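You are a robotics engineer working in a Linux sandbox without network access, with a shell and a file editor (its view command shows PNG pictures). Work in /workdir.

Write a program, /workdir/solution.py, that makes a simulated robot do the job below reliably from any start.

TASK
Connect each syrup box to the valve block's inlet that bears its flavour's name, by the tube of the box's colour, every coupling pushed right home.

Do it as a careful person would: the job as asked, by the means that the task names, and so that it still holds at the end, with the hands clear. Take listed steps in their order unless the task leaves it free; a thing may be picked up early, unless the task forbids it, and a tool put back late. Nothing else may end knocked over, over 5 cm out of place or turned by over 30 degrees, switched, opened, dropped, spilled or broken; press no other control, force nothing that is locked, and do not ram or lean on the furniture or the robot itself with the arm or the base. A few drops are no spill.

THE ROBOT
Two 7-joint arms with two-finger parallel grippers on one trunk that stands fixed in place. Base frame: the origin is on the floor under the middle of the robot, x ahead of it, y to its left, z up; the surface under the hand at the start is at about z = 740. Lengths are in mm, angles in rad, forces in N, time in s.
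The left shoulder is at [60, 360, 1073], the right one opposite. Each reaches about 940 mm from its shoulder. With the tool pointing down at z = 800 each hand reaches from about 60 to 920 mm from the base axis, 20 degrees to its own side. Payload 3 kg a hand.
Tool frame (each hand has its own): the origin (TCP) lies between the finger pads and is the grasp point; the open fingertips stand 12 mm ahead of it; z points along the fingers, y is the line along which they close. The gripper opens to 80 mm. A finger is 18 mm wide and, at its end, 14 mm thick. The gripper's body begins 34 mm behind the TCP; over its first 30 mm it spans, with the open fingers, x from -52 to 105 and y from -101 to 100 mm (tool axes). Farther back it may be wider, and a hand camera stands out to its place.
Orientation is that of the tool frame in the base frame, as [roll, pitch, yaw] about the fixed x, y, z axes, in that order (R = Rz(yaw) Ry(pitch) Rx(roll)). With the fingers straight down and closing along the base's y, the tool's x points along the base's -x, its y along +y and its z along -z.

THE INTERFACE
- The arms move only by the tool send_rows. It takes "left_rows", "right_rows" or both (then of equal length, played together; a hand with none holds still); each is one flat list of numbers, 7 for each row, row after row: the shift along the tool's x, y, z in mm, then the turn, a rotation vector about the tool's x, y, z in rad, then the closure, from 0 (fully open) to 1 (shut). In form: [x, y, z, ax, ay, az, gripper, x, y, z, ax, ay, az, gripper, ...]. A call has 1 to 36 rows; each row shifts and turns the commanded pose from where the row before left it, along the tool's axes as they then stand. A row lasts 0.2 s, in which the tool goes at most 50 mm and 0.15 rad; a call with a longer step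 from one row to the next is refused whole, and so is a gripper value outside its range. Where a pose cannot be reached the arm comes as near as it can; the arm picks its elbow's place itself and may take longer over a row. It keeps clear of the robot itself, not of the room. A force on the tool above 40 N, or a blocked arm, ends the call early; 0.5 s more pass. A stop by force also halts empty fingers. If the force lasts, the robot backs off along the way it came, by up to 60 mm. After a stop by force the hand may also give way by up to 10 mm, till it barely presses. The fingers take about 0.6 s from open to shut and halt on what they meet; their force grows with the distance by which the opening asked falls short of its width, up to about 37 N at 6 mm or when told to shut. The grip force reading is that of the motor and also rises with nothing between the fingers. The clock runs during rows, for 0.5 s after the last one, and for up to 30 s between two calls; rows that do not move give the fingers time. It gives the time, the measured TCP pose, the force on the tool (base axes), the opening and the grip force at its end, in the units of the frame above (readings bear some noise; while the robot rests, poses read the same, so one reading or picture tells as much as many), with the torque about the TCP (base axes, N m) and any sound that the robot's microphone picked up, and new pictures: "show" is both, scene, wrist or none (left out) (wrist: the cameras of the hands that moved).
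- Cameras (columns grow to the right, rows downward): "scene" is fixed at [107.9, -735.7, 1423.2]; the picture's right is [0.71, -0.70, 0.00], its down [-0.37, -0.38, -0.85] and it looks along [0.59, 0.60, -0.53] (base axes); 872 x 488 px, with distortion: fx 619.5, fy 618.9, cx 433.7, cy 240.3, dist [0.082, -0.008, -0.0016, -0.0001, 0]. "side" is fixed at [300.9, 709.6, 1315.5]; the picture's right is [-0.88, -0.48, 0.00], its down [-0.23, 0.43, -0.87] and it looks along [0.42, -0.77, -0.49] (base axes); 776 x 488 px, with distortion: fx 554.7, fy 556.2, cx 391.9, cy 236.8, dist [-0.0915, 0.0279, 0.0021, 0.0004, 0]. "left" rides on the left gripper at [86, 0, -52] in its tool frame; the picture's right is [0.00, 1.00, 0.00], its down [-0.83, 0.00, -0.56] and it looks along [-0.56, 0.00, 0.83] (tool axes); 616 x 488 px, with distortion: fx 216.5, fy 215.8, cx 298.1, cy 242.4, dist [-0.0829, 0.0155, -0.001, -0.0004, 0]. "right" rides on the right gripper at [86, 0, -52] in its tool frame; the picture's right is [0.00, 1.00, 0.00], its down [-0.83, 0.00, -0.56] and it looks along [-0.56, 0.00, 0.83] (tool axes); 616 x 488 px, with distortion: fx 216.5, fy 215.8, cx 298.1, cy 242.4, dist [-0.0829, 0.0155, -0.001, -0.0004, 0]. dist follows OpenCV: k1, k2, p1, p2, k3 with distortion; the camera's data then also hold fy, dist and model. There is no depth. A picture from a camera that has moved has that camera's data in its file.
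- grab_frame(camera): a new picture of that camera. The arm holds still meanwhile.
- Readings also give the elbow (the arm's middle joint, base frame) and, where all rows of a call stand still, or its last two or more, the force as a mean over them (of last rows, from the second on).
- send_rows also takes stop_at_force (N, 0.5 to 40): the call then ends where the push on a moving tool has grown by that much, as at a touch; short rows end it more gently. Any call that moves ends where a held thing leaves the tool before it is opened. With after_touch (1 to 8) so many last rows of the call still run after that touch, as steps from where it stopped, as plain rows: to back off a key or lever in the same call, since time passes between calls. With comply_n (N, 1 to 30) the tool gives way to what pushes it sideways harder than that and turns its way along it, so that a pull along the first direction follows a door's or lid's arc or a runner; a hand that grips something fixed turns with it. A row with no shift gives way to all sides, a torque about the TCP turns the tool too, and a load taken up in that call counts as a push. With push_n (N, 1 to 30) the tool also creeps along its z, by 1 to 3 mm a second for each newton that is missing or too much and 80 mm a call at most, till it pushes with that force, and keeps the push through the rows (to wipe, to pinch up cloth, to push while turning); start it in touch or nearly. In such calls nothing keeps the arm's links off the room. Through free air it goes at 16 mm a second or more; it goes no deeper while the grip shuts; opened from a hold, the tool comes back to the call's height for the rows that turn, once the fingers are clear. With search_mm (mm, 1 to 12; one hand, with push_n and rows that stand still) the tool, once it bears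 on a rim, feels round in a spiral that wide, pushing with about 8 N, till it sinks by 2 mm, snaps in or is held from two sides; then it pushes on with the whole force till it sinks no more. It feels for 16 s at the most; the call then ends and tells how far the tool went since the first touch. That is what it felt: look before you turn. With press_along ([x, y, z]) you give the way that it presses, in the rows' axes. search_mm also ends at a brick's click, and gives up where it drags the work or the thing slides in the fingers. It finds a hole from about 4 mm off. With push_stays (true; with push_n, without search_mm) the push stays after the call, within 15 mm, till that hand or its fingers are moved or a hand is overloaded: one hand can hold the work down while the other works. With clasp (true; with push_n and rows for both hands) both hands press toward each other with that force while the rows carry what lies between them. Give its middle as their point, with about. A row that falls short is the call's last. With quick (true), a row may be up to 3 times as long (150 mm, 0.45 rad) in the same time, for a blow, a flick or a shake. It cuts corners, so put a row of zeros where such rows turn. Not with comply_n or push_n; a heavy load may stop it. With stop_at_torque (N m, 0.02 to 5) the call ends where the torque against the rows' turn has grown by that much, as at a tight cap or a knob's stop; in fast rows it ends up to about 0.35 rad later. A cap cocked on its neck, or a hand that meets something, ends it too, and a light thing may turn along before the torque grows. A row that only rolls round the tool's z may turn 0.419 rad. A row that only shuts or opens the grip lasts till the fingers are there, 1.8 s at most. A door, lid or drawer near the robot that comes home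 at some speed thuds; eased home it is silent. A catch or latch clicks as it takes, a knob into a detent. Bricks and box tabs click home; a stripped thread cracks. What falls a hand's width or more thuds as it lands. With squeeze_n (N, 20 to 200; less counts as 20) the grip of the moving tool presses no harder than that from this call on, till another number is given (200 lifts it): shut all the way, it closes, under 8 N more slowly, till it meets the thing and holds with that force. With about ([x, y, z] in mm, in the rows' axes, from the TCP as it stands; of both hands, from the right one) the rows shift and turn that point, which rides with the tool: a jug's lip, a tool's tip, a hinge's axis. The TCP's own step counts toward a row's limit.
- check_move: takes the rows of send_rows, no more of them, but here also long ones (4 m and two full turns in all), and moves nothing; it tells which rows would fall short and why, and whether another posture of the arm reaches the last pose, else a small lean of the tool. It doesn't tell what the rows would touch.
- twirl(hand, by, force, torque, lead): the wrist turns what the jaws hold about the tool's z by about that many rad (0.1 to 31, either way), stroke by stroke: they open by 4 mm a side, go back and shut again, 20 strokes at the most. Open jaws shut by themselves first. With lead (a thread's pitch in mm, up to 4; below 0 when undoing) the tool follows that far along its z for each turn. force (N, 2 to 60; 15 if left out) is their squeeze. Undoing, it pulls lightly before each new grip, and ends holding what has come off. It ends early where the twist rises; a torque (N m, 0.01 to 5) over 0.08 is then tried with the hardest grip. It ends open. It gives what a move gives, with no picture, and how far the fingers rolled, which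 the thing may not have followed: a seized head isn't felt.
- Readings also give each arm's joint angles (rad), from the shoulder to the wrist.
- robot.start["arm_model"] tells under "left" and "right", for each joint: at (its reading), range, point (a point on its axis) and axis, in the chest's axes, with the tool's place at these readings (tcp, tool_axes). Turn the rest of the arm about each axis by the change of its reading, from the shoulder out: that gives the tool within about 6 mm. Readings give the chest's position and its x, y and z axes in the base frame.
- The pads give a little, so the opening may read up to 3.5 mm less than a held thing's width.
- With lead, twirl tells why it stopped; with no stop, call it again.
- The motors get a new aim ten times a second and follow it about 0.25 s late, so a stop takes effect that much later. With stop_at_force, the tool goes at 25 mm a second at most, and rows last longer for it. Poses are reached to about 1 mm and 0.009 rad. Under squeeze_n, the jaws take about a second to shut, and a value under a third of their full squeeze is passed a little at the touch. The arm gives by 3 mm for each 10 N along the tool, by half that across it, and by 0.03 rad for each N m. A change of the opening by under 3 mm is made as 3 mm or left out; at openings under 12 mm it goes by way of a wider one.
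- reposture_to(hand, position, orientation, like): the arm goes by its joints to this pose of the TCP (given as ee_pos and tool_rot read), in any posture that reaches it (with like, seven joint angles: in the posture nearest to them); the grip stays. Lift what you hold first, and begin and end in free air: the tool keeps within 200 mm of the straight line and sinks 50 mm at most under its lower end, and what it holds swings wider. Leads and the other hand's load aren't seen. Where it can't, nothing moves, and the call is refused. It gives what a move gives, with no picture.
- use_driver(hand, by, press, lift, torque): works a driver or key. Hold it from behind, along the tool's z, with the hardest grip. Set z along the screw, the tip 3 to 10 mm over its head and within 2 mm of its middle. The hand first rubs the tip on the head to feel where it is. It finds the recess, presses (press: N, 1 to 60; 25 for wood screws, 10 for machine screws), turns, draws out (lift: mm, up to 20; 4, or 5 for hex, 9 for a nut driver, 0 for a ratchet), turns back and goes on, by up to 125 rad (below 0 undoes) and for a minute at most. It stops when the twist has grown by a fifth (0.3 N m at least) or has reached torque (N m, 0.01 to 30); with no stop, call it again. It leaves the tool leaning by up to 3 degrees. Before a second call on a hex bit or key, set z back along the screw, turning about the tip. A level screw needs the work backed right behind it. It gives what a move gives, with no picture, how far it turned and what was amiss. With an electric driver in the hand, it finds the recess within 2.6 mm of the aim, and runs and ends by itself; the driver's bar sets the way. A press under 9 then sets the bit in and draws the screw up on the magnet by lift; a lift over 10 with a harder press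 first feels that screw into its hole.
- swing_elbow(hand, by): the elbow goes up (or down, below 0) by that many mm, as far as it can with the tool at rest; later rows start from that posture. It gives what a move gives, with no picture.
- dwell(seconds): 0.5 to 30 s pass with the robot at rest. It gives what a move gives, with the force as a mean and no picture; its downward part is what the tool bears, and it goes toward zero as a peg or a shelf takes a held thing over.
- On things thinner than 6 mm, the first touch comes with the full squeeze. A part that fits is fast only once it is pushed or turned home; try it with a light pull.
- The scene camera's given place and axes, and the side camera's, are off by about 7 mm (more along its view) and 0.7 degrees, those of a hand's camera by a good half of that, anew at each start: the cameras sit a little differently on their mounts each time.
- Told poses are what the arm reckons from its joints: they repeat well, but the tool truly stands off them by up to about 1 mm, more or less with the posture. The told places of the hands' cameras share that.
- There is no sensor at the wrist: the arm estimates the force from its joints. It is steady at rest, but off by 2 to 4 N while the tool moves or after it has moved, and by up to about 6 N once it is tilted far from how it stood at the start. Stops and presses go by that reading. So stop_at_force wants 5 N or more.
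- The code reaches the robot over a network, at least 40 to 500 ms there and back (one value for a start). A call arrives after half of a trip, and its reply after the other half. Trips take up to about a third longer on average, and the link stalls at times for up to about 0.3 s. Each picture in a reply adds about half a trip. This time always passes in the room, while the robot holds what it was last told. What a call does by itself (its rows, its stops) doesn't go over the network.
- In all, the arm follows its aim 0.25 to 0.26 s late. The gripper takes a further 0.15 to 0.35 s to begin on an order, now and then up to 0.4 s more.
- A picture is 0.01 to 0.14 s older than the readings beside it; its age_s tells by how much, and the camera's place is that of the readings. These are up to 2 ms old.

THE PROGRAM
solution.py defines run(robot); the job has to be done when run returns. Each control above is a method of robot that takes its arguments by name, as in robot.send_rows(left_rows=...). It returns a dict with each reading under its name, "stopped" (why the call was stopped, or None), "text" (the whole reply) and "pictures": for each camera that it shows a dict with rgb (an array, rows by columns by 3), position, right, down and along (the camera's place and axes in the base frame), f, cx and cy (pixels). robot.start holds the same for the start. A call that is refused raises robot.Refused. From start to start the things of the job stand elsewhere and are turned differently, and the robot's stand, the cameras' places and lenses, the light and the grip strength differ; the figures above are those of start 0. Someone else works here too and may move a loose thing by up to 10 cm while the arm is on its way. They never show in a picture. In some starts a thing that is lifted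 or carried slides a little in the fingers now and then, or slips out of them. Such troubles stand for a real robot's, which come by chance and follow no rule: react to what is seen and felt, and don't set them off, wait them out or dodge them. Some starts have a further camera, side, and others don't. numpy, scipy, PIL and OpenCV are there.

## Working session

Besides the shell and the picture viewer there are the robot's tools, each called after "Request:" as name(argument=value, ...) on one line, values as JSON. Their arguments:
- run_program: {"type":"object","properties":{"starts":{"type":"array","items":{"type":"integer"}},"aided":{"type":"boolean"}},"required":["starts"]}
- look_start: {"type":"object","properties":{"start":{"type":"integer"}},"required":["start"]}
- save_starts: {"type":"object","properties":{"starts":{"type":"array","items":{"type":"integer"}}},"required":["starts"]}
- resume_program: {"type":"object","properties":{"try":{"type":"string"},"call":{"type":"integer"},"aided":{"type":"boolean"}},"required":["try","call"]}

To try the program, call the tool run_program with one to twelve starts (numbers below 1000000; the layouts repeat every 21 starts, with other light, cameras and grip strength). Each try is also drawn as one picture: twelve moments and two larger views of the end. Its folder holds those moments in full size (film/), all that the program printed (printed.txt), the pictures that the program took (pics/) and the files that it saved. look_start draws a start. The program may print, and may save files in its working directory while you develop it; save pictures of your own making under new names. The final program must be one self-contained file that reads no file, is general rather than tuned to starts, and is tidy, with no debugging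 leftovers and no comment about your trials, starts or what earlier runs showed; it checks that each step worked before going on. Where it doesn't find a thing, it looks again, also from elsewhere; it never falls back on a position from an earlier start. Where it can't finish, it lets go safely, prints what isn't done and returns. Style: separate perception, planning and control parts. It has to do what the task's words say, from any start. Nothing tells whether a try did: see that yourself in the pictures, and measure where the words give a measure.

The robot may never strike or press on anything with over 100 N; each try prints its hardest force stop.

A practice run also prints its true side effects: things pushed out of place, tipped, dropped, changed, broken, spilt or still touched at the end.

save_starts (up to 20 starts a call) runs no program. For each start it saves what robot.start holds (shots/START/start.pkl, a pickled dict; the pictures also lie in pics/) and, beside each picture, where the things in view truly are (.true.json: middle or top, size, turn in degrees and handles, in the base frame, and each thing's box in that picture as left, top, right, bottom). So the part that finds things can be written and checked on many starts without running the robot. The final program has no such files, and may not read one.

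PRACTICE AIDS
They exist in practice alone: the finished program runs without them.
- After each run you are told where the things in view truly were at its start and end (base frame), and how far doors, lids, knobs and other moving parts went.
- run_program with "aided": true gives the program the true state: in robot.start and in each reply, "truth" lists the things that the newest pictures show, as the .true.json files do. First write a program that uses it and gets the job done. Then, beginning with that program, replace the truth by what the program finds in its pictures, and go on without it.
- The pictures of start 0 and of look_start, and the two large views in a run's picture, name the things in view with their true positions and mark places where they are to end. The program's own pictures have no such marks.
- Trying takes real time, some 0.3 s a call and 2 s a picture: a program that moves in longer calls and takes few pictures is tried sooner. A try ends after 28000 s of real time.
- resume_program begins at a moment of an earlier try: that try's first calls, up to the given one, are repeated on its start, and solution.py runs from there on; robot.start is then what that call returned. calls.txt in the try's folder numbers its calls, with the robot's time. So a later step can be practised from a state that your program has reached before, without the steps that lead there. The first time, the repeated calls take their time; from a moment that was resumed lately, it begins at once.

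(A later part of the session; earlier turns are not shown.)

View /workdir/view/a.jpg

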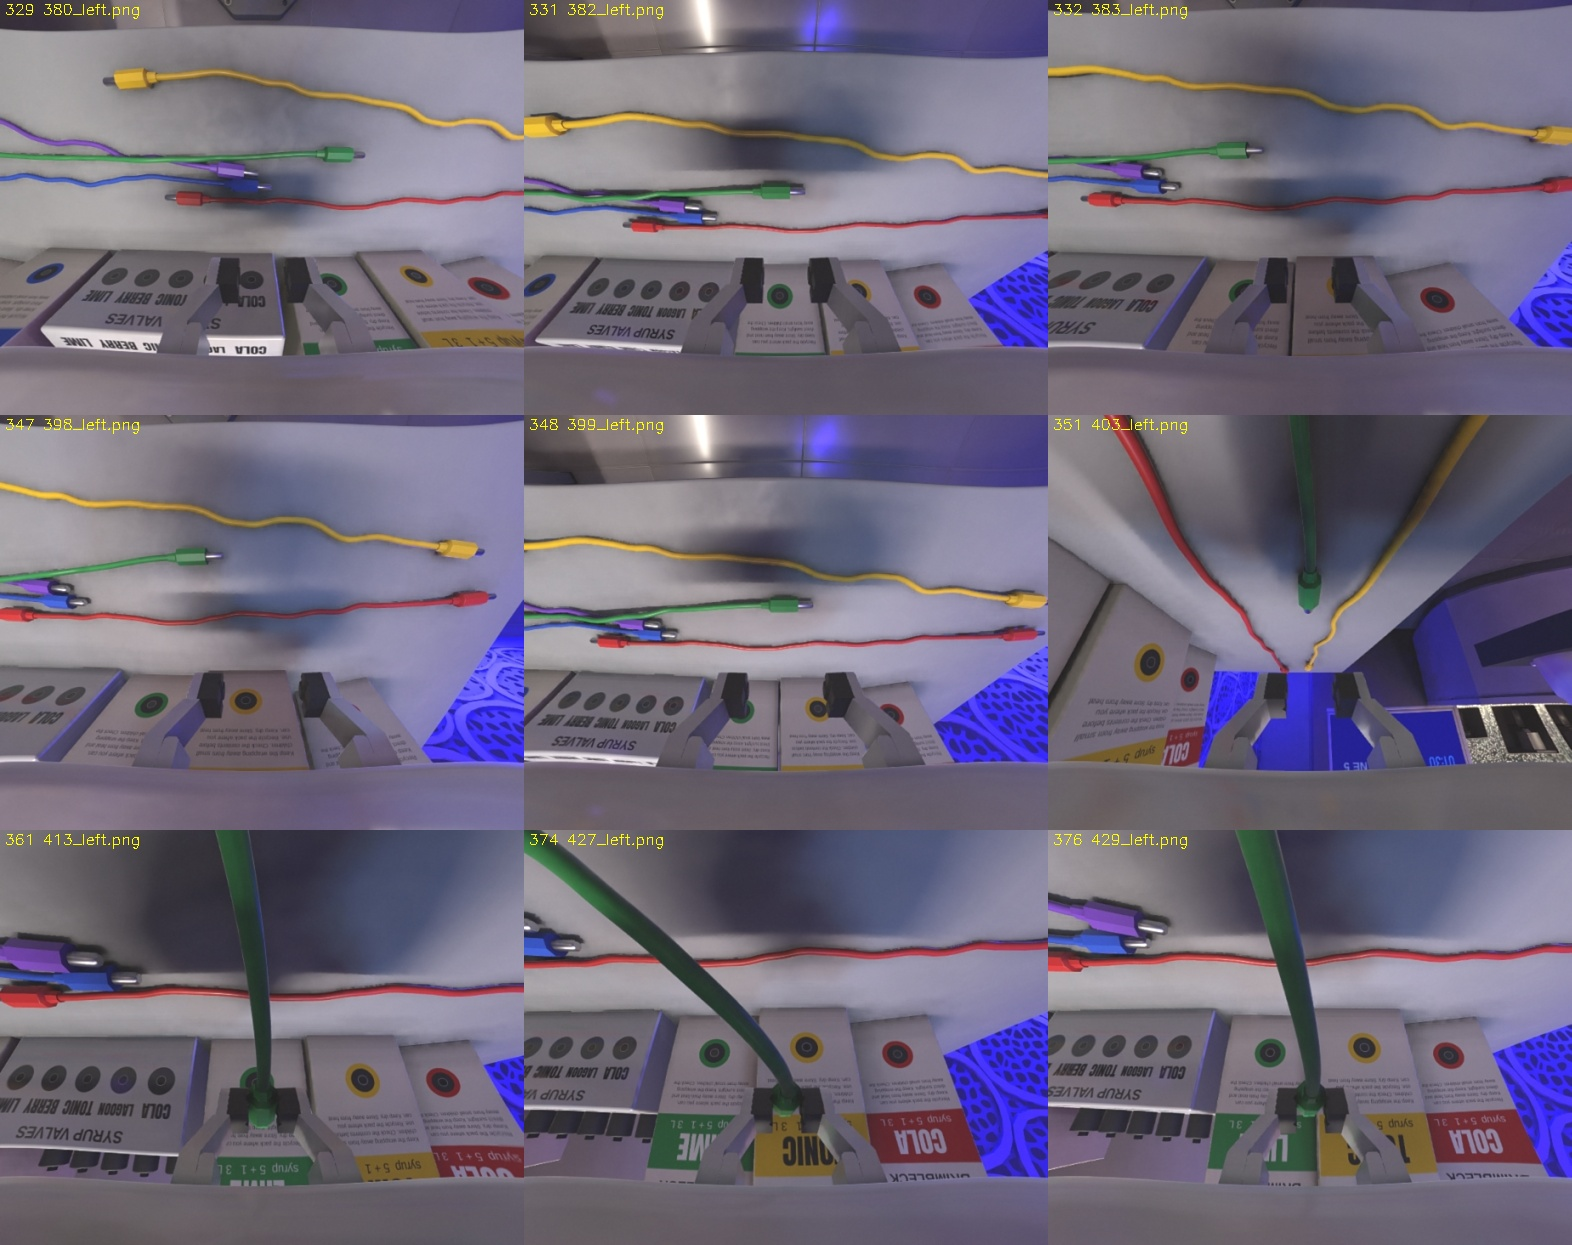

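```bash
cd /workdir && python3 pic.py 040_start127 1003 1017 9 0.85; grep -E "scan" runs/040_start127/log.txt | cut -c1-140 | head -24; cat src/g_grasps.py
```

```text
[1004, 1005, 1006, 1007, 1008, 1010, 1011, 1012, 1013, 1014, 1015, 1016, 1017]
[37 105s] scan 0~:721,-201/746,341 1~:659,-357/575,182 2~:763,-324/761,218 3~:710,-327/704,215 4~:668,-258/656,299
[68 189s] scan 0~:721,-201/746,344 1~:620,-33/613,509 2~:763,-324/761,218 3~:707,-327/706,215 4~:668,-258/658,299
[99 270s] scan 0~:721,-201/745,344 1~:622,-33/613,509 2~:761,-324/760,218 3~:707,-327/704,215 4~:668,-528/658,14
[130 356s] scan 0~:721,-201/746,344 1~:622,-33/613,509 2~:761,-324/761,218 3~:718,-528/704,11 4~:668,-528/658,14
[162 435s] scan 0~:718,-18/706,524 1~:622,-33/613,509 2~:761,-324/760,218 3~:718,-528/703,14 4~:668,-528/658,14
[189 504s] scan 0~:718,-18/706,524 1~:679,-33/610,506 2~:763,-324/761,218 3~:718,-528/703,14 4~:668,-528/658,14
[304 807s] scan 0~:715,-15/706,524 1~:682,-33/610,503 2:677,-321 3~:718,-528/700,14 4~:668,-528/664,14
[363 968s] scan 0~:715,-18/706,524 1~:683,-33/610,503 3~:718,-528/701,14 4~:668,-528/659,14
[435 1229s] scan 0~:715,-18/706,527 1~:674,-78/665,464 3~:718,-528/700,14 4~:668,-528/658,14
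[513 1508s] scan 0~:715,-18/706,524 1~:677,-75/617,464 3~:718,-528/703,14 4~:668,-507/659,35
[588 1774s] scan 0~:715,-18/706,524 1~:685,-81/680,458 3~:718,-528/700,14 4~:668,-504/652,35
[712 2163s] scan 0~:715,-18/706,527 1~:674,-93/665,452 3~:721,-528/700,14 4:698,-531
[762 2298s] scan 0~:715,-18/706,524 1~:673,-90/665,452 3~:722,-528/701,14 4:702,-530
[838 2507s] scan 0~:715,-18/706,527 1~:673,-90/665,452 3~:721,-528/698,14
[933 2814s] scan 0~:715,-18/706,524 3~:721,-528/700,14
[1014 3094s] scan 0~:721,-270/707,275
[1049 3242s] scan 0~:721,-270/707,275
[1085 3393s] scan 0~:721,-270/707,272
[1121 3535s] scan 0~:721,-270/707,275
[1157 3684s] scan 0~:721,-270/707,275
[1195 3839s] scan 0~:721,-270/707,275
[1233 3992s] scan 0~:721,-270/707,275
[1271 4147s] scan 0~:721,-270/707,275
[1309 4303s] scan 0~:721,-270/707,275

# ---------------------------------------------------------------------------------------------
# Planning: how to get at a coupling
# ---------------------------------------------------------------------------------------------

GRIP_BACK, GRIP_OVER = 14.0, 8.5    # the TCP behind the middle of the held body, and over its axis
MOST_PITCH = rad(22)                # with which a held coupling can still be set into a port and levelled there


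@dataclass(frozen=True)
class Grip:
    opening: float
    widths: tuple       # between which the opening lies with the right thing held
    squeeze: float
    press: float        # how much deeper than planned the fingers try to go


BY_SIDES = Grip(25.0, (13.0, 17.0), 200.0, 0.0)
BY_ENDS = Grip(42.0, (26.0, 39.0), 20.0, 2.0)
BY_TUBE = Grip(17.0, (1.5, 14.0), 20.0, 1.0)


@dataclass
class Stretch:
    """Where along the row a loose coupling should lie, measured outward on one side."""
    side: int
    least: float         # from here outward it may stay
    near: float          # between near and far it is laid when it has to be moved
    far: float
    lanes: tuple = None  # if given, it is only to lie out of the way, between these two x

    def holds(self, coupling):
        return self.side * coupling.centre[1] > self.least


@dataclass
class Sight:
    """A coupling from close by, with what lies round it."""
    coupling: Coupling
    views: list
    others: list

    def crossed(self, tubes, points, strict):
        """Which points another of some tubes passes through. The coupling's bare nose may mirror any colour."""
        shown, nose = occupied(self.views, points, strict), self.coupling.at(BODY / 2 + np.arange(0.0, NOSE + 1, 4.0))
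        found = [shown[tube.colour] & tube.may_pass(points) for tube in tubes if tube.colour != self.coupling.colour]
        return np.any(found, axis=0) & (np.linalg.norm(points[..., None, :] - nose, axis=-1).min(-1) > 6)

    def crowded(self, scene, points, strict=False):
        return self.crossed(scene.tubes, points, strict)

    def overhung(self, scene, points):
        """Whether a tube that is plugged in passes over points on the table."""
        return self.crossed(scene.looped, points + np.arange(0.0, 56.0, 4.0)[:, None, None] * UP, True).sum() > 5

    def gap_to_couplings(self, points):
        """How far points are, seen from above, from the sides of the other couplings."""
        axes = np.array([other.at(np.arange(-19.0, 30.0, 6.0)) for other in self.others]).reshape(-1, 3)
        return np.linalg.norm(points[..., None, :2] - axes[:, :2], axis=-1).min(-1, initial=1e3) - BODY_RADIUS


def plug_grasp(coupling):
    """The grasp by the body's sides from which a coupling can be pushed home."""
    axes = tool_axes(coupling.heading, PLUG_TILT + min(coupling.pitch, rad(3)))
    return coupling.at(-GRIP_BACK) + GRIP_OVER * np.cross(coupling.axis, across(coupling.heading)), axes


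def end_grasp(coupling, turn, tilt=0.0, reach=0.0):
    """A grasp by the body's two end faces, the fingertips lying over the nose and the relief.

    It needs no room beside the coupling. The hand's heading is the coupling's plus turn, about a
    right angle. With reach, the middle of the fingertips stays that far short of the coupling.
    """
    axes = Rotation.from_rotvec(-coupling.pitch * across(coupling.heading)).as_matrix()
    axes = axes @ tool_axes(coupling.heading + turn, tilt)
    return coupling.centre + axes @ np.array([reach, 0.0, -17.0]), axes


def end_grasps(scene, coupling):
    """The end grasps that have room, as (turn, tilt, reach), the plainest first."""
    rated = []
    leans = (0, 0), (10, 0), (20, 0), (26, 3), (30, 5), (33, 7)
    for square, skew, (tilt, reach) in product((-90, 90), (0, -7, 7), leans):
        grasp = rad(square + skew), rad(tilt), float(reach)
        heading = abs(wrap(coupling.heading + grasp[0]))
        if heading < rad(115) and scene.room(end_grasp(coupling, *grasp)) > (2.0 if reach else 5.0):
            rated.append((2.5 * abs(skew) + tilt + 3 * reach + 12 * heading, grasp))
    return [grasp for _, grasp in sorted(rated)]


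def footprint(coupling, ahead, aside, height=0.0, step=2.5):
    """Points round a coupling: a span along it, a span to its left, a height over its axis."""
    local = block_of_points(ahead, aside, (height, height), step)[::2]
    return coupling.centre + local @ np.array([level(coupling.heading), across(coupling.heading), UP])


def under_fingers(coupling, height=0.0):
    reach = BY_SIDES.opening / 2 + 13
    return np.concatenate([footprint(coupling, (-24, 8), aside, height) for aside in ((-reach, -9), (9, reach))])


def under_camera(coupling, height=0.0):
    return footprint(coupling, (-135, -90), (-32, 32), height, 4.0)


def pinned(scene, sight):
    """Whether a coupling lies under a plugged tube, so that to lift it would be to pull at that tube."""
    return sight.overhung(scene, footprint(sight.coupling, (-38, 38), (-10, 10)))


def hindrance(scene, sight, fussy):
    """What keeps the hand from grasping a coupling to plug it; None if nothing does."""
    def aloft(zone, heights):
        return any(sight.crowded(scene, zone(coupling, height), strict=True).sum() > 5 for height in heights)

    coupling = sight.coupling
    if coupling.pitch > (rad(3) if fussy else MOST_PITCH):
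        return "its nose points up"
    if scene.room(plug_grasp(coupling)) < 3:
        return "it is too near the row"
    if (sight.crowded(scene, under_fingers(coupling, -4.5)).sum() > 3 or aloft(under_fingers, (6, 14, 24))
            or sight.gap_to_couplings(under_fingers(coupling)).min() < 0 or pinned(scene, sight)):
        return "there is no room for the fingers"
    if fussy and aloft(under_camera, (20, 28, 36)):
        return "there is no room for the camera"
    return None


def entanglement(scene, tube, centre):
    """How much a tube would lie on or against other loose ones, with one end carried to a place."""
    if tube.course is None:
        return 0.0
    tail = tube.course[np.abs(np.linalg.norm(tube.course - centre, axis=1) - END_TO_END).argmin()]
    lie, cost = np.linspace(centre, tail, 55), 0.0
    for other in scene.loose:
        if other is not tube:
            apart = lie[:, 0] - other.lane(lie[:, 1], np.nan)
            cost += np.nansum(np.maximum(20 - np.abs(apart), 0)) / 4
            cost += (120 if other.side == tube.side else 40) * ((apart > 0).any() and (apart < 0).any())
            cost += sum(20 + 130 * (other.stuck is not None) for end in other.ends
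                        if np.linalg.norm(lie - end.centre, axis=1).min() < 24)
    return cost


def free_places(scene, sight, stretch, tried):
    """Where in a stretch to lay a coupling so that it can be grasped to plug, the best first.

    With each place comes whether tubes next to it have to be pushed aside.
    """
    start, side = sight.coupling, stretch.side
    nose = side if side * np.sin(start.heading) > -0.5 else -side
    middle = side * np.clip(side * start.centre[1], stretch.near, stretch.far)
    grid = scene.plan_grid((middle - 300, middle + 300), TUBE_RADIUS, 3.0)
    aloft = np.any([sight.crowded(scene, grid + height * UP, strict=True) for height in range(18, 54, 6)], axis=0)
    to_tubes, to_loops = (3.0 * ndimage.distance_transform_edt(~taken) if taken.any() else np.full(taken.shape, 1e3)
                          for taken in (sight.crowded(scene, grid), aloft))
    to_couplings = sight.gap_to_couplings(grid)

    def gap(distances, points):
        index = np.clip(np.rint((points[:, :2] - grid[0, 0, :2]) / 3).astype(int), 0, np.array(distances.shape) - 1)
        return distances[index[:, 0], index[:, 1]].min()

    rated, (front, back) = [], stretch.lanes or (0.0, np.inf)
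    for centre in grid[::2, ::5].reshape(-1, 3) + (8.0 - TUBE_RADIUS) * UP:
        shift, inside = centre - start.centre, scene.inside_edges(centre)
        if (inside < 50 or not front < centre[0] < min(back, scene.face_x - 60)
                or not stretch.near < side * centre[1] < stretch.far):
            continue
        slant = np.clip(shift[0] / 700, -0.15, 0.15)
        place = Coupling(start.colour, centre, nose * (np.pi / 2 - slant))
        body, fingers = footprint(place, (-22, 28), (-8, 8), step=4), footprint(place, (-26, 14), (-28, 28), step=4)
        camera, spare = under_camera(place), np.inf if stretch.lanes else gap(to_tubes, fingers)
        trail = centre - np.outer(np.arange(0.0, max(np.linalg.norm(shift) - 40, 1), 3.0), unit(shift + 1e-6))
        cost = (0.5 * abs(shift[0]) + max(0.6 * nose * shift[1], -1.2 * nose * shift[1]) + 1.5 * max(85 - inside, 0)
                + 2 * max(12 - spare, 0) + (spare < 6) * (15 + 6 * max(88 - inside, 0))
                + 25 * max(7 - gap(to_tubes, body), 0) + 60 * (gap(to_tubes, trail) < 2)
                + entanglement(scene, scene.tubes[start.colour], centre)
                + 80 * sum(np.linalg.norm(centre - earlier) < 35 for earlier in tried))
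        if not stretch.lanes:
            cost += (1.5 * max(6 - gap(to_couplings, fingers), 0) + 15 * (gap(to_couplings, camera) < 0)
                     + 100 * (gap(to_loops, fingers) < 6) + 100 * (gap(to_loops, camera) < 6))
        rated.append((cost, len(rated), place, spare < 6))
    return ((place, tight) for _, _, place, tight in sorted(rated)
            if (stretch.lanes or scene.room(plug_grasp(place)) > 9)
            and scene.room(end_grasp(place, -nose * np.pi / 2)) > 9)


def resting_pose(scene, y, nose, height=30.0):
    """Where to let go of a coupling held to be plugged: its tube straight along the row, and too high to kink it."""
    y = np.clip(y, scene.edges[-1] + 70, scene.edges[1] - 70)
    place = Coupling(0, np.array([scene.face_x - 120, y, scene.table_z + height]), nose * np.pi / 2)
    return backed_off(scene, plug_grasp(place))


def tube_grasp(spot, turn, tilt):
    """A grasp across the tube at a spot on it, with the fingertips just past its underside."""
    axes = tool_axes(spot.heading + turn, tilt)
    return spot.centre - 2.5 * UP - axes @ np.array([9.0 * np.sign(tilt), 0.0, 12.0]), axes


def tube_grasps(scene, sight, avoid):
    """Ways to take a coupling's tube, as (spot, turn, tilt), the nearest to the coupling first."""
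    coupling, rated = sight.coupling, []
    grid = scene.plan_grid(coupling.centre[1] + np.array([-240, 240]), TUBE_RADIUS)
    for spot in tube_spots(sight.views, coupling.colour, grid):
        away = np.linalg.norm(coupling.centre - spot.centre)
        if (away < 42 or scene.inside_edges(spot.centre) < 5
                or sight.overhung(scene, footprint(spot, (-18, 18), (-23, 23), step=4))):
            continue
        if (coupling.centre - spot.centre) @ spot.axis < 0:
            spot.heading = wrap(spot.heading + np.pi)
        beside = np.concatenate([footprint(spot, (-10, 10), aside) for aside in ((-23, -5), (5, 23))])
        for turn, tilt in product((0.0, np.pi), rad([0, 14, 26])):
            heading = abs(wrap(spot.heading + turn))
            if heading < rad(125) and scene.room(tube_grasp(spot, turn, tilt)) > 4:
                cost = (away + 15 * heading + 40 * tilt + 60 * (sight.crowded(scene, beside, strict=True).sum() > 2)
                        + 150 * (sight.gap_to_couplings(beside).min() < 0)
                        + 150 * sum(np.linalg.norm(spot.centre - earlier) < 25 for earlier in avoid))
                rated.append((cost, len(rated), spot, turn, tilt))
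    return [grasp[2:] for grasp in sorted(rated)]


def free_run(scene, sight, spot):
    """How far fingers that hold a tube at a spot can push it ahead: not to a plugged tube, nor near an edge."""
    for ahead in range(20, 130, 10):
        if (scene.inside_edges(sight.coupling.centre + ahead * spot.axis) < 40
                or sight.overhung(scene, footprint(spot, (ahead, ahead + 10), (-20, 20)))):
            break
    return ahead - 15.0


# How far from where it hung a tube's held end has to be at each height, so that the other end is dragged, never pushed.
TAUT_ARC = (115, 555), (175, 530), (270, 498), (332, 468), (388, 428), (440, 378), (494, 308), (540, 228), (570, 135)


def easy_reach(out):
    """How far ahead a wrist that is so far out is best held high up: neither over the shoulder nor at arm's length."""
    return SHOULDER[0] + np.sqrt(max(607.0 ** 2 - (out - SHOULDER[1]) ** 2, 0.0))


def laying_ways(scene, side, start, port):
    """The three ways by which a tube, held at its outer end, is laid over the loops with that end toward a port.

    The first draws it out along its lane and up till it hangs free, the second turns it about, and the third
    sets its other end down and lays it taut. The wrist and the hanging end are about equally far behind the fingers.
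    """
    def pose(x, out, height, heading):
        place = np.array([x, side * out, scene.table_z + height])
        return backed_off(scene, (place, tool_axes(side * heading, PLUG_TILT)))

    behind, foot = WRIST_BACK * np.sin(PLUG_TILT), min(side * port.centre[1] + 555, scene.brink(side) - 35)
    turn = [pose(easy_reach(foot) + behind * np.cos(heading), foot + behind * np.sin(heading), 600, heading)
            for heading in rad(np.arange(90, -91, -30))]
    out = max(side * start[1], stretch_beyond(scene, side, scene.looped, 100, 200).near)
    lift = [pose(max(start[0], scene.edges[0] + 70), out, height, np.pi / 2) for height in (110, 260)]
    arc = [(max(foot - short, side * port.centre[1] - 15), height) for short, height in TAUT_ARC]
    arc = [pose(max(scene.face_x - 145, easy_reach(out + behind)), out, height, -np.pi / 2) for out, height in arc]
    return lift + turn[:1], turn[1:], arc


def plug_pose(port, tip, axes, depth):
    """The tool's pose that has the held coupling's tip at a depth in a port."""
    return port.centre + depth * port.way_in - axes @ tip, axes


def plug_axes(scene, port, tip):
    """The tool's axes for plugging a port, rolled about the coupling so that the hand has room; the best first."""
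    rated = []
    for roll in range(-42, 43, 6):
        axes = Rotation.from_rotvec(rad(roll) * port.way_in).as_matrix() @ tool_axes(port.heading, PLUG_TILT)
        points = plug_pose(port, tip, axes, NOSE)[0] + HAND @ axes.T
        room = min(scene.clearance(points).min(), points[:, 2].min() - scene.table_z)
        rated.append((abs(roll) + 8 * max(4 - room, 0), roll, axes))
    print("   rolls", [(round(cost), roll) for cost, roll, _ in sorted(rated)[:3]])  #D
    return [axes for _, _, axes in sorted(rated)]
```

View /workdir/view/a.jpg

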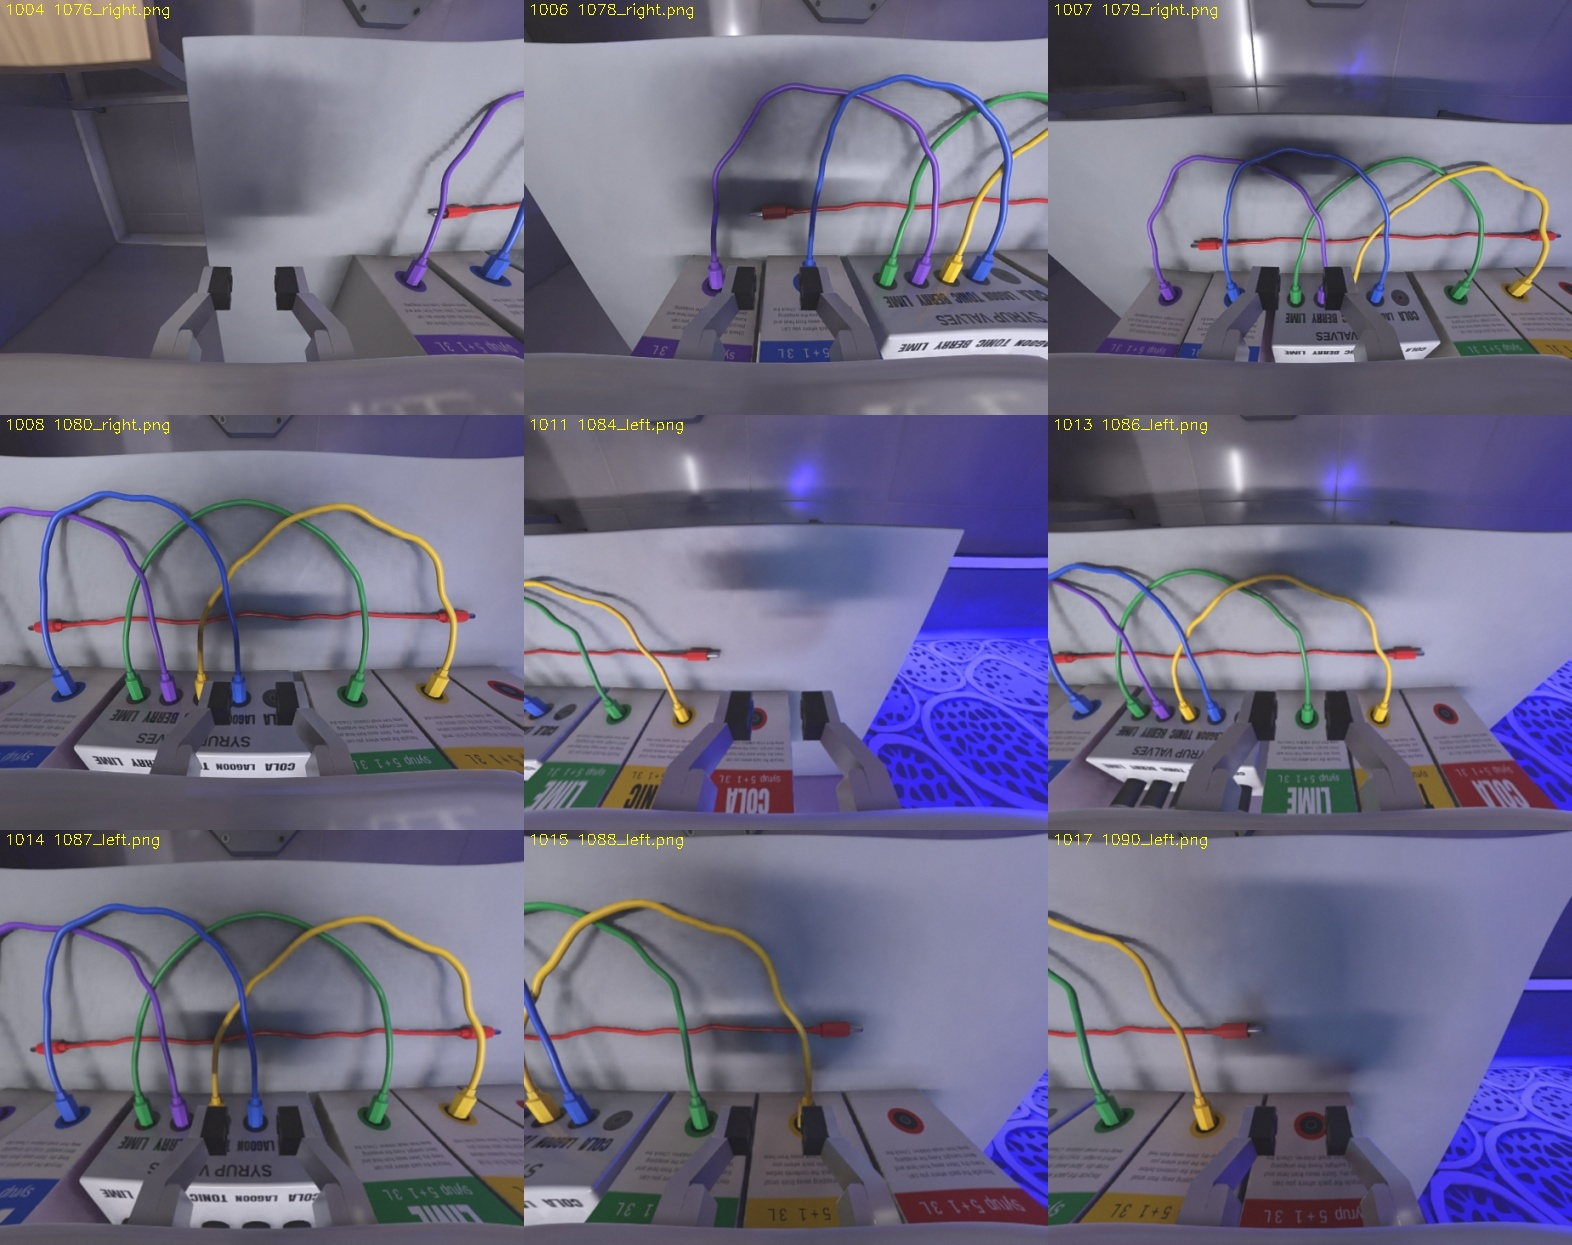

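```bash
cd /workdir && cat src/g_order.py && cat src/f_scene.py
```

```text
# ---------------------------------------------------------------------------------------------
# Planning: what to do next
#
# The loops of connected tubes fill the middle of the table. So the tubes that wait are first
# drawn apart, each with one end far out on its box's side, from where it can be pulled from
# under the loops. The tube whose inlet is farthest from its box's side goes first, as it lies.
# ---------------------------------------------------------------------------------------------

MOST_SHIFTS, MOST_TRIES = 7, 6   # for each tube
MOST_STEPS = 65
LIGHT_OVERLAP = 160.0            # tubes that share less of the row than this come apart by themselves


@dataclass
class Shift:
    tube: Tube
    stretch: Stretch        # where its end on that side is to go
    side: int               # the arm that takes it there
    held: Coupling = None   # the end of a tube that lies on it, which the other arm holds back meanwhile


def first_tube(scene):
    return min(scene.tubes, key=lambda tube: tube.side * (tube.inlet.centre - scene.middle)[1])


def next_tube(scene):
    """The tube to connect now: one that is half done, else one that is on top and toward the front."""
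    waiting = [tube for tube in scene.tubes if tube.open_ports and tube.tries < MOST_TRIES]

    def rank(tube):
        in_the_way = any(other.side == tube.side and tube.side * (tube.box.centre - other.inlet.centre)[1] > 365
                         for other in waiting)
        lane = tube.course[:, 0].mean() if tube.course is not None else np.inf
        return len(tube.open_ports), not tube.ends, tube is not first_tube(scene), in_the_way, bool(tube.covers), lane

    return min(waiting, key=rank, default=None)


def far_stretch(scene, side):
    return Stretch(side, *(scene.brink(side) - np.array([170, 95, 60])))


def middle_stretch(side):
    """Where an end comes within reach of the arm on a side, and the other arm can still lay it."""
    return Stretch(side, -30.0, 15.0, 60.0)


def stretch_beyond(scene, side, tubes, least, near):
    """The stretch that begins so far out from where the loops of some tubes hang."""
    loops = max((side * port.centre[1] for tube in tubes for port in (tube.box, tube.inlet)), default=-np.inf)
    far = scene.brink(side) - 50
    return Stretch(side, min(loops + least, far - 70), min(loops + near, far - 40), far)


def taut_stretch(scene, side, port):
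    """Where to lay the free end of a tube that is plugged into a port: any nearer, its bow would sweep the table."""
    far = min(side * port.centre[1] + 470, scene.brink(side) - 50)
    return Stretch(side, -np.inf, far - 70, far)


def wanted_stretch(scene, tube):
    """Where one end of a loose tube should lie."""
    if tube is not first_tube(scene):
        return far_stretch(scene, tube.side)
    if not middle_stretch(tube.side).holds(tube.end_toward(tube.side)):
        return middle_stretch(tube.side)
    tail = min(END_TO_END - 20 - tube.side * tube.box.centre[1], scene.brink(-tube.side) - 100)
    return Stretch(-tube.side, tail - 110, tail, tail + 40)


def overlap(tube, other):
    return min(tube.course[-1, 1], other.course[-1, 1]) - max(tube.course[0, 1], other.course[0, 1])


def burdens(tube):
    """The tubes that lie on a tube, the heaviest first, but for those that only overlap its end."""
    return sorted((other for other in tube.covers if overlap(tube, other) > LIGHT_OVERLAP),
                  key=lambda other: -overlap(tube, other))


def pull(tube, stretch):
    """The shift of a tube's end to a stretch or, from too far for the arm on that side, to the middle first."""
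    def can_be_held(end):
        """By the other arm, where neither the pulling hand nor the pulled tube comes near."""
        x, y, _ = end.centre
        return side * y < min(30, side * head.centre[1] - 330) and not abs(tube.lane(y + side * 20, np.nan) - x) < 45

    side, head = stretch.side, tube.end_toward(stretch.side)
    if not middle_stretch(side).holds(head):
        return Shift(tube, middle_stretch(side), -side)
    far_ends = [other.end_toward(-side) for other in burdens(tube)]
    return Shift(tube, stretch, side, next(filter(can_be_held, far_ends), None))


def lane_changes(scene, tube, side, front, back):
    """The shift of a tube's end across the table only, to between two x; none if there is no room."""
    y, lanes = tube.end_toward(side).centre[1], (max(front, scene.edges[0] + 55), min(back, scene.face_x - 60))
    if lanes[1] - lanes[0] > 7:
        yield Shift(tube, Stretch(side, -np.inf, side * y - 12, side * y + 18, lanes), 1 if y > 0 else -1)


def must_come_off(scene, top, low):
    """Whether a tube that lies on another would neither be gone before it nor be drawn away from it."""
    if low is first_tube(scene):
        return top in low.covers
    return top in burdens(low) and (low in top.covers or (top.side == low.side and top is not first_tube(scene)))


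def lifts_off(scene, top, low):
    """The shifts that undo a crossing by carrying an end of the upper tube over the lower one."""
    apart = top.course[:, 0] - low.lane(top.course[:, 1], np.nan)
    behind = apart[np.abs(apart) > 5] > 0
    if len(behind) and (behind[0] != behind[-1] or low in top.covers):
        for side in (-top.side, top.side):
            if all(max(side * ys) < max(side * low.covers[top]) for ys in top.covers.values()):
                lane = low.lane(top.end_toward(side).centre[1])
                beyond = (0.0, lane - 25) if behind[::side][-1] else (lane + 25, np.inf)
                yield from lane_changes(scene, top, side, *beyond)


def tucks(scene, tube):
    """The shift that takes a tube's inner end back from the front edge, where a loop could push it over."""
    x, y, _ = tube.end_toward(-tube.side).centre
    if x < scene.edges[0] + 100 and tube.shifts < 3 and not burdens(tube) and tube is not first_tube(scene):
        lanes = [other.lane(y) for other in scene.loose if other is not tube and overlap(tube, other) > LIGHT_OVERLAP]
        back = min((lane for lane in lanes if lane > x), default=np.inf)
        yield from lane_changes(scene, tube, -tube.side, scene.edges[0] + 115, back - 22)


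def shifts_wanted(scene):
    """The moves that would make order, the most pressing first.

    A tube that lies across a coupling which could not be got at goes first. Then those on top are pulled out,
    crossings undone, and the rest pulled out.
    """
    def rank(tube):
        return len(burdens(tube)), tube.shifts, min(scene.inside_edges(end.centre) for end in tube.ends)

    tubes = sorted((tube for tube in scene.loose if tube.shifts < MOST_SHIFTS and tube.tries < MOST_TRIES), key=rank)
    for tube, other in product(tubes, (other for other in scene.tubes if other.stuck is not None)):
        if other is not tube and np.linalg.norm(tube.course - other.stuck, axis=1).min() < 20:
            side = min((1, -1), key=lambda side: np.linalg.norm(tube.end_toward(side).centre - other.stuck))
            yield from lane_changes(scene, tube, side, 0.0, np.inf)
    stretches = [(tube, wanted_stretch(scene, tube)) for tube in tubes]
    pulls = [pull(tube, stretch) for tube, stretch in stretches if not stretch.holds(tube.end_toward(stretch.side))]
    yield from (shift for shift in pulls if not burdens(shift.tube) and shift.tube is not first_tube(scene))
    for top, low in product(tubes, scene.loose):
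        if not scene.looped and must_come_off(scene, top, low):
            yield from lifts_off(scene, top, low)
    yield from pulls
    for tube in tubes:
        if not scene.looped:
            yield from tucks(scene, tube)

# ---------------------------------------------------------------------------------------------
# Planning: what is known of the work place, and the room that the hand needs in it
# ---------------------------------------------------------------------------------------------

def block_of_points(xs, ys, zs, step=14.0):
    axes = [np.linspace(*span, int(np.ptp(span) / step) + 2) for span in (xs, ys, zs)]
    return np.stack(np.meshgrid(*axes), -1).reshape(-1, 3)


HAND = np.concatenate([block_of_points((-9, 9), (-28, 28), (-34, 12)),          # fingers
                       block_of_points((-20, 20), (-101, 101), (-60, -35)),     # body, front
                       block_of_points((-32, 32), (-101, 101), (-150, -62)),    # body, back
                       block_of_points((-53, -32), (-18, 18), (-80, -45)),      # block on its far side
                       block_of_points((32, 100), (-18, 18), (-90, -49)),       # camera
                       block_of_points((-52, 52), (-52, 52), (-290, -110), 30)])


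@dataclass(eq=False)
class Tube:
    colour: int
    box: Port
    inlet: Port
    ends: list = field(default_factory=list)    # where its loose couplings were seen or left
    course: np.ndarray = None                   # points along it from right to left, while it lies loose
    covers: dict = field(default_factory=dict)  # the loose tubes that lie on it, each with the y at which it does
    stuck: np.ndarray = None                    # where a coupling lay that could not be got at
    shifts: int = 0                             # how often it was moved to make order
    tries: int = 0                              # how often it was set about

    @property
    def side(self):
        """1 where its box is to the left of its inlet, -1 where to the right."""
        return 1 if self.box.centre[1] > self.inlet.centre[1] else -1

    @property
    def open_ports(self):
        return [port for port in (self.box, self.inlet) if not port.plugged]

    def end_toward(self, side):
        return max(self.ends, key=lambda end: side * end.centre[1])

    def lane(self, y, beyond=None):
        """How far ahead it lies at a place along the row; past its ends, as far as they do unless that is given."""
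        return np.interp(y, self.course[:, 1], self.course[:, 0], beyond, beyond)

    def may_pass(self, points):
        """Which points it is long enough to pass through, from where it is plugged in."""
        anchors = [port.centre for port in (self.box, self.inlet) if port.plugged]
        return sum(np.linalg.norm(points - anchor, axis=-1) for anchor in anchors) < END_TO_END + 60

    def note(self, old, new):
        self.ends = [new if end is old else end for end in self.ends]
        return new


@dataclass
class Scene:
    boxes: list
    inlets: list
    table_z: float
    edges: tuple = None         # the table's front x, left y and right y
    palette: np.ndarray = None
    tubes: list = None

    @property
    def middle(self):
        return np.mean([inlet.centre for inlet in self.inlets], axis=0)

    @property
    def face_x(self):
        return min(port.centre[0] for port in self.boxes + self.inlets)

    @property
    def looped(self):
        """The tubes that are plugged in at one end or both."""
        return [tube for tube in self.tubes if len(tube.open_ports) < 2]

    @property
    def loose(self):
        """The tubes that were last seen lying on the table from end to end."""
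        return [tube for tube in self.tubes if tube.course is not None]

    def brink(self, side):
        """How far out along the row the table reaches on a side."""
        return side * self.edges[side]

    def solids(self):
        """Boxes, block and plugged couplings as (front middle, heading, depth, width, bottom, top)."""
        span = np.linalg.norm(self.inlets[0].centre - self.inlets[-1].centre)
        solids = [(box.centre, box.heading, BOX_DEPTH, BOX_WIDTH, -PORT_HEIGHT, BOX_HEIGHT - PORT_HEIGHT)
                  for box in self.boxes]
        solids.append((self.middle, self.inlets[0].heading, BLOCK_DEPTH, span + 2 * BLOCK_MARGIN,
                       -PORT_HEIGHT, BLOCK_HEIGHT - PORT_HEIGHT))
        return solids + [(port.centre - 44 * port.way_in, port.heading, 44.0, 26.0, -PORT_HEIGHT, 12.0)
                         for port in self.boxes + self.inlets if port.plugged]

    def clearance(self, points):
        """How far each point is from the nearest solid; below 0 inside one."""
        nearest = np.inf
        for front, heading, depth, width, bottom, top in self.solids():
            local = (points - front) @ np.column_stack([level(heading), across(heading), UP])
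            outside = np.abs(local - [depth / 2, 0, (bottom + top) / 2]) - [depth / 2, width / 2, (top - bottom) / 2]
            nearest = np.minimum(nearest, np.linalg.norm(np.maximum(outside, 0), axis=-1)
                                 + np.minimum(outside.max(-1), 0))
        return nearest

    def room(self, pose):
        """How far the hand is from the nearest solid in a pose."""
        return float(self.clearance(pose[0] + HAND @ pose[1].T).min())

    def inside_edges(self, points):
        """How far points are from the table's nearest edge."""
        front, left, right = self.edges
        return np.minimum(points[..., 0] - front, np.minimum(left - points[..., 1], points[..., 1] - right))

    def plan_grid(self, y_range, height, step=PLAN_STEP):
        xs, ys = np.arange(self.edges[0] - 90, self.face_x + 60, step), np.arange(*y_range, step)
        return np.stack([*np.meshgrid(xs, ys, indexing="ij"), np.full((len(xs), len(ys)), self.table_z + height)], -1)


def between(start, goal, step=40.0, turn=0.12):
    """Poses on the straight way from one pose to another, without the first."""
    spin = Rotation.from_matrix(start[1].T @ goal[1]).as_rotvec()
    count = int(max(1, np.ceil(np.linalg.norm(goal[0] - start[0]) / step), np.ceil(np.linalg.norm(spin) / turn)))
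    return [(start[0] + share * (goal[0] - start[0]), start[1] @ Rotation.from_rotvec(share * spin).as_matrix())
            for share in np.arange(1, count + 1) / count]


def raised(pose, height):
    """The pose, straight above itself at no less than a height."""
    return np.array([*pose[0][:2], max(pose[0][2], height)]), pose[1]


def shifted(pose, shift):
    return pose[0] + shift, pose[1]


def route(scene, start, goal, height=95.0):
    """Way points from one pose to another: over the tubes, clear of the solids, turning by way of heading 0."""
    first, last = (raised(pose, scene.table_z + height) for pose in (start, goal))
    headings = wrap(np.array([heading_of(pose[1][:, 1]) - np.pi / 2 for pose in (start, goal)]))
    for back in (np.inf, -70.0, -120.0, -170.0, -220.0):
        near, far = ((np.minimum(pose[0], [scene.face_x + back, np.inf, np.inf]), pose[1]) for pose in (first, last))
        halfway = [((near[0] + far[0]) / 2, tool_axes(headings.mean(), rad(15)))]
        crossing = [near] + halfway * bool(np.ptp(headings) > 2.6) + [far]
        if all(scene.room(pose) > 8 for a, b in zip(crossing, crossing[1:]) for pose in [a] + between(a, b, 25.0)):
            break
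    return [first, *crossing, last, goal]


def backed_off(scene, pose):
    """The pose, drawn back from the row as far as the hand needs room."""
    while scene.room(pose) < 15:
        pose = shifted(pose, -10 * level(0.0))
    return pose


def within_reach(side, pose):
    """The pose, drawn toward an arm's shoulder as far as its wrist needs."""
    span = np.append((pose[0] - WRIST_BACK * pose[1][:, 2])[:2] - SHOULDER * [1, side], 0.0)
    return shifted(pose, -max(np.linalg.norm(span) - 770, 0) * unit(span))


def look_pose(eye, target):
    """The tool's pose that has its camera at eye, looking toward the row with target in the picture."""
    tilt = np.clip(np.arctan2(target[0] - eye[0], eye[2] - target[2]) - rad(31), rad(-10), rad(35))
    axes = tool_axes(0.0, tilt)
    return np.asarray(eye, float) - axes @ CAMERA_PLACE, axes


def parking_pose(side):
    return np.array([500.0, side * 480.0, ROUGH_TABLE_Z + 340]), tool_axes(0.0, 0.0)


def first_looks(side):
    """Poses over the height of the boxes from which to find the row."""
    return [(np.array([670.0, side * y, ROUGH_TABLE_Z + 235]), tool_axes(0.0, rad(28))) for y in (340, 100)]


def survey_looks(ports, side):
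    """Poses for one hand that face its half of the row, varied enough to calibrate its camera."""
    middle = np.median([port.centre for port in ports if not port.on_box] or [ports[0].centre], axis=0)
    outer = max(side * (port.centre[1] - middle[1]) for port in ports)
    x, z = min(port.centre[0] for port in ports), middle[2]
    looks = ((35, 0, 95, 20, 80), (15, 40, 125, 100, 100), (-10, 0, 95, 60, 180), (30, 0, 105, outer / 2, 130),
             (0, 75, 165, outer - 130, 70), (-10, 0, 95, outer - 60, 180), (30, -30, 110, outer - 40, 100),
             (30, 0, 100, outer + 15, 140))
    return [(np.array([x - back, side * max(side * middle[1] + out, -20), z + up]),
             tool_axes(side * rad(turn), rad(tilt))) for tilt, turn, back, out, up in looks]


def close_looks(scene, point):
    """Three poses that see a point on the table from places in a triangle."""
    x = min(point[0] - 20, scene.face_x - 150)
    eyes = ((x, point[1] + 65, 195), (x - 95, point[1], 165), (x, point[1] - 65, 195))
    return [look_pose(np.array(eye) + scene.table_z * UP, point) for eye in eyes]


def table_looks(scene, side):
    """Poses for one hand that see its half of the table, from the edge inward."""
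    x, z = scene.face_x, scene.table_z
    return [look_pose([x - 170 - 100 * (i % 2), y, z + 210], [x - 150, y, z])
            for i, y in enumerate(side * np.linspace(scene.brink(side) - 70, -10, 5))]


def box_looks(point):
    """Poses that face a box's front from well away."""
    return [(point + [-back, aside, up], tool_axes(0.0, rad(30)))
            for back, aside, up in ((190, -60, 170), (150, -20, 110), (190, 20, 110), (150, 60, 170))]


def read_scene(views, port_z, mounts):
    """The scene that the views show; None unless every box has its inlet beyond doubt."""
    ports = find_ports(views, port_z)
    for _ in range(2):
        if len(ports) < 4:
            return None
        calibrate(views, ports, mounts)
        ports = settle_ports(views, ports)
        boxes, inlets = ([port for port in ports if port.on_box == kind] for kind in (True, False))
        if len(boxes) != len(inlets) or len(inlets) < 2:
            return None
        line_up(inlets)
        for box in boxes:
            box.heading = face_heading(views, box)
    error = calibrate(views, ports, mounts)
    scene = Scene(boxes, inlets, np.mean([port.centre[2] for port in ports]) - PORT_HEIGHT)
    partners, margin = match_names(views, boxes, inlets)
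    foot = scene.middle - PORT_HEIGHT * UP
    reaches = [find_edge(views, foot, -level(0.0), (120, 450), (-300, 300)),
               find_edge(views, foot, across(0.0), (boxes[0].centre[1] - foot[1] + 60, 900), (30, 200)),
               find_edge(views, foot, -across(0.0), (foot[1] - boxes[-1].centre[1] + 60, 900), (-200, -30))]
    if error > 0.2 or margin < 0.15 or None in reaches:
        return None
    scene.edges = foot[0] - reaches[0], foot[1] + reaches[1], foot[1] - reaches[2]
    scene.palette = np.array([box_colour(views, box) for box in boxes])
    scene.tubes = [Tube(colour, box, inlet) for colour, (box, inlet) in enumerate(zip(boxes, partners))]
    return scene


def has_moved(views, port):
    return not any(np.linalg.norm(at_height(*pair, port.centre) - port.centre) < 3 for pair in sightings(views, port))


def place_box(scene, views, tube):
    """Finds a tube's box again by the colour of its port. Tells whether the views show it."""
    for port in settle_ports(views, find_ports(views, tube.box.centre[2])):
        if port.on_box and np.abs(np.angle(box_colour(views, port) / scene.palette)).argmin() == tube.colour:
            for _ in range(2):
                port.centre = triangulate(sightings(views, port), port.centre)[0]
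                port.heading = face_heading(views, port)
            if np.linalg.norm(port.centre - tube.box.centre) > 3.5 or abs(port.heading - tube.box.heading) > rad(4):
                tube.box.centre, tube.box.heading = port.centre, port.heading
            return True
    return False


def loose_couplings(scene, views, colour, y_range):
    """The couplings of a colour that are not plugged in, the best fitting first."""
    found = []
    for height in (8.0, 30.0, -20.0, -55.0):
        grid = scene.plan_grid(y_range, height)
        shaped = [view for view in views if view.pose()[0][2] > scene.table_z + 110]
        for guess in spot_couplings(shaped, colour, grid, scene.clearance(grid + (8.0 - height) * UP) > 0):
            coupling = fit_coupling(nearest_views(shaped, guess.centre)[:4], guess)
            if (coupling and coupling.misfit < 0.21
                    and all(np.linalg.norm(coupling.centre - port.centre) > 30 for port in scene.boxes + scene.inlets)
                    and all(np.linalg.norm(coupling.centre - other.centre) > 14 for other in found)):
                found.append(rested(scene, coupling))
        if found:
            break
    return sorted(found, key=lambda coupling: coupling.misfit)


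def note_courses(scene, views):
    """Notes how the tubes run that are not plugged in, and which of them lies on which."""
    grid = scene.plan_grid(np.array(scene.edges[:0:-1]) + [-15, 15], 6.0)[:, ::2]
    plans = plan_views(views, grid) * (scene.clearance(grid) > 0)
    runs = [trace_tube(plans, tube.colour) for tube in scene.tubes]
    for tube, run in zip(scene.tubes, runs):
        points = grid[run]
        whole = len(points) > 0 and abs(np.linalg.norm(points[0] - points[-1]) - END_TO_END) < 90
        tube.course = points if whole and len(tube.open_ports) == 2 else None
    for tube in scene.tubes:
        places = {other: grid[0, lies_on(plans, runs, other.colour, tube.colour), 1]
                  for other in scene.loose if other is not tube and tube in scene.loose}
        tube.covers = {other: ys for other, ys in places.items() if len(ys)}


def note_ends(scene, views):
    """Notes the loose couplings. One too many means that a port has lost its own."""
    for tube in scene.tubes:
        if tube.course is not None:
            ends = [Coupling(tube.colour, tube.course[5 * side], -side * np.pi / 2) for side in (1, -1)]
        else:
            ends = loose_couplings(scene, views, tube.colour, scene.edges[:0:-1])
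        for port in (tube.box, tube.inlet):
            if port.plugged and len(ends) > len(tube.open_ports):
                port.plugged = shows_coupling(views, port, tube.colour)
        tube.ends = ends[:len(tube.open_ports)]


def shows_coupling(views, port, colour):
    """Whether a coupling of that colour stands out of a port."""
    points = port.centre - np.outer(np.arange(12.0, 30.0, 2.0), port.way_in)
    return occupied(nearest_views(views, points)[:4], points, strict=False)[colour].mean() > 0.4


def rested(scene, coupling):
    """A coupling found about at the table's height lies flat on it."""
    if coupling.centre[2] < scene.table_z + 10.0 and scene.inside_edges(coupling.centre) > 0:
        coupling.centre[2], coupling.pitch = scene.table_z + 8.0, 0.0
    return coupling
```

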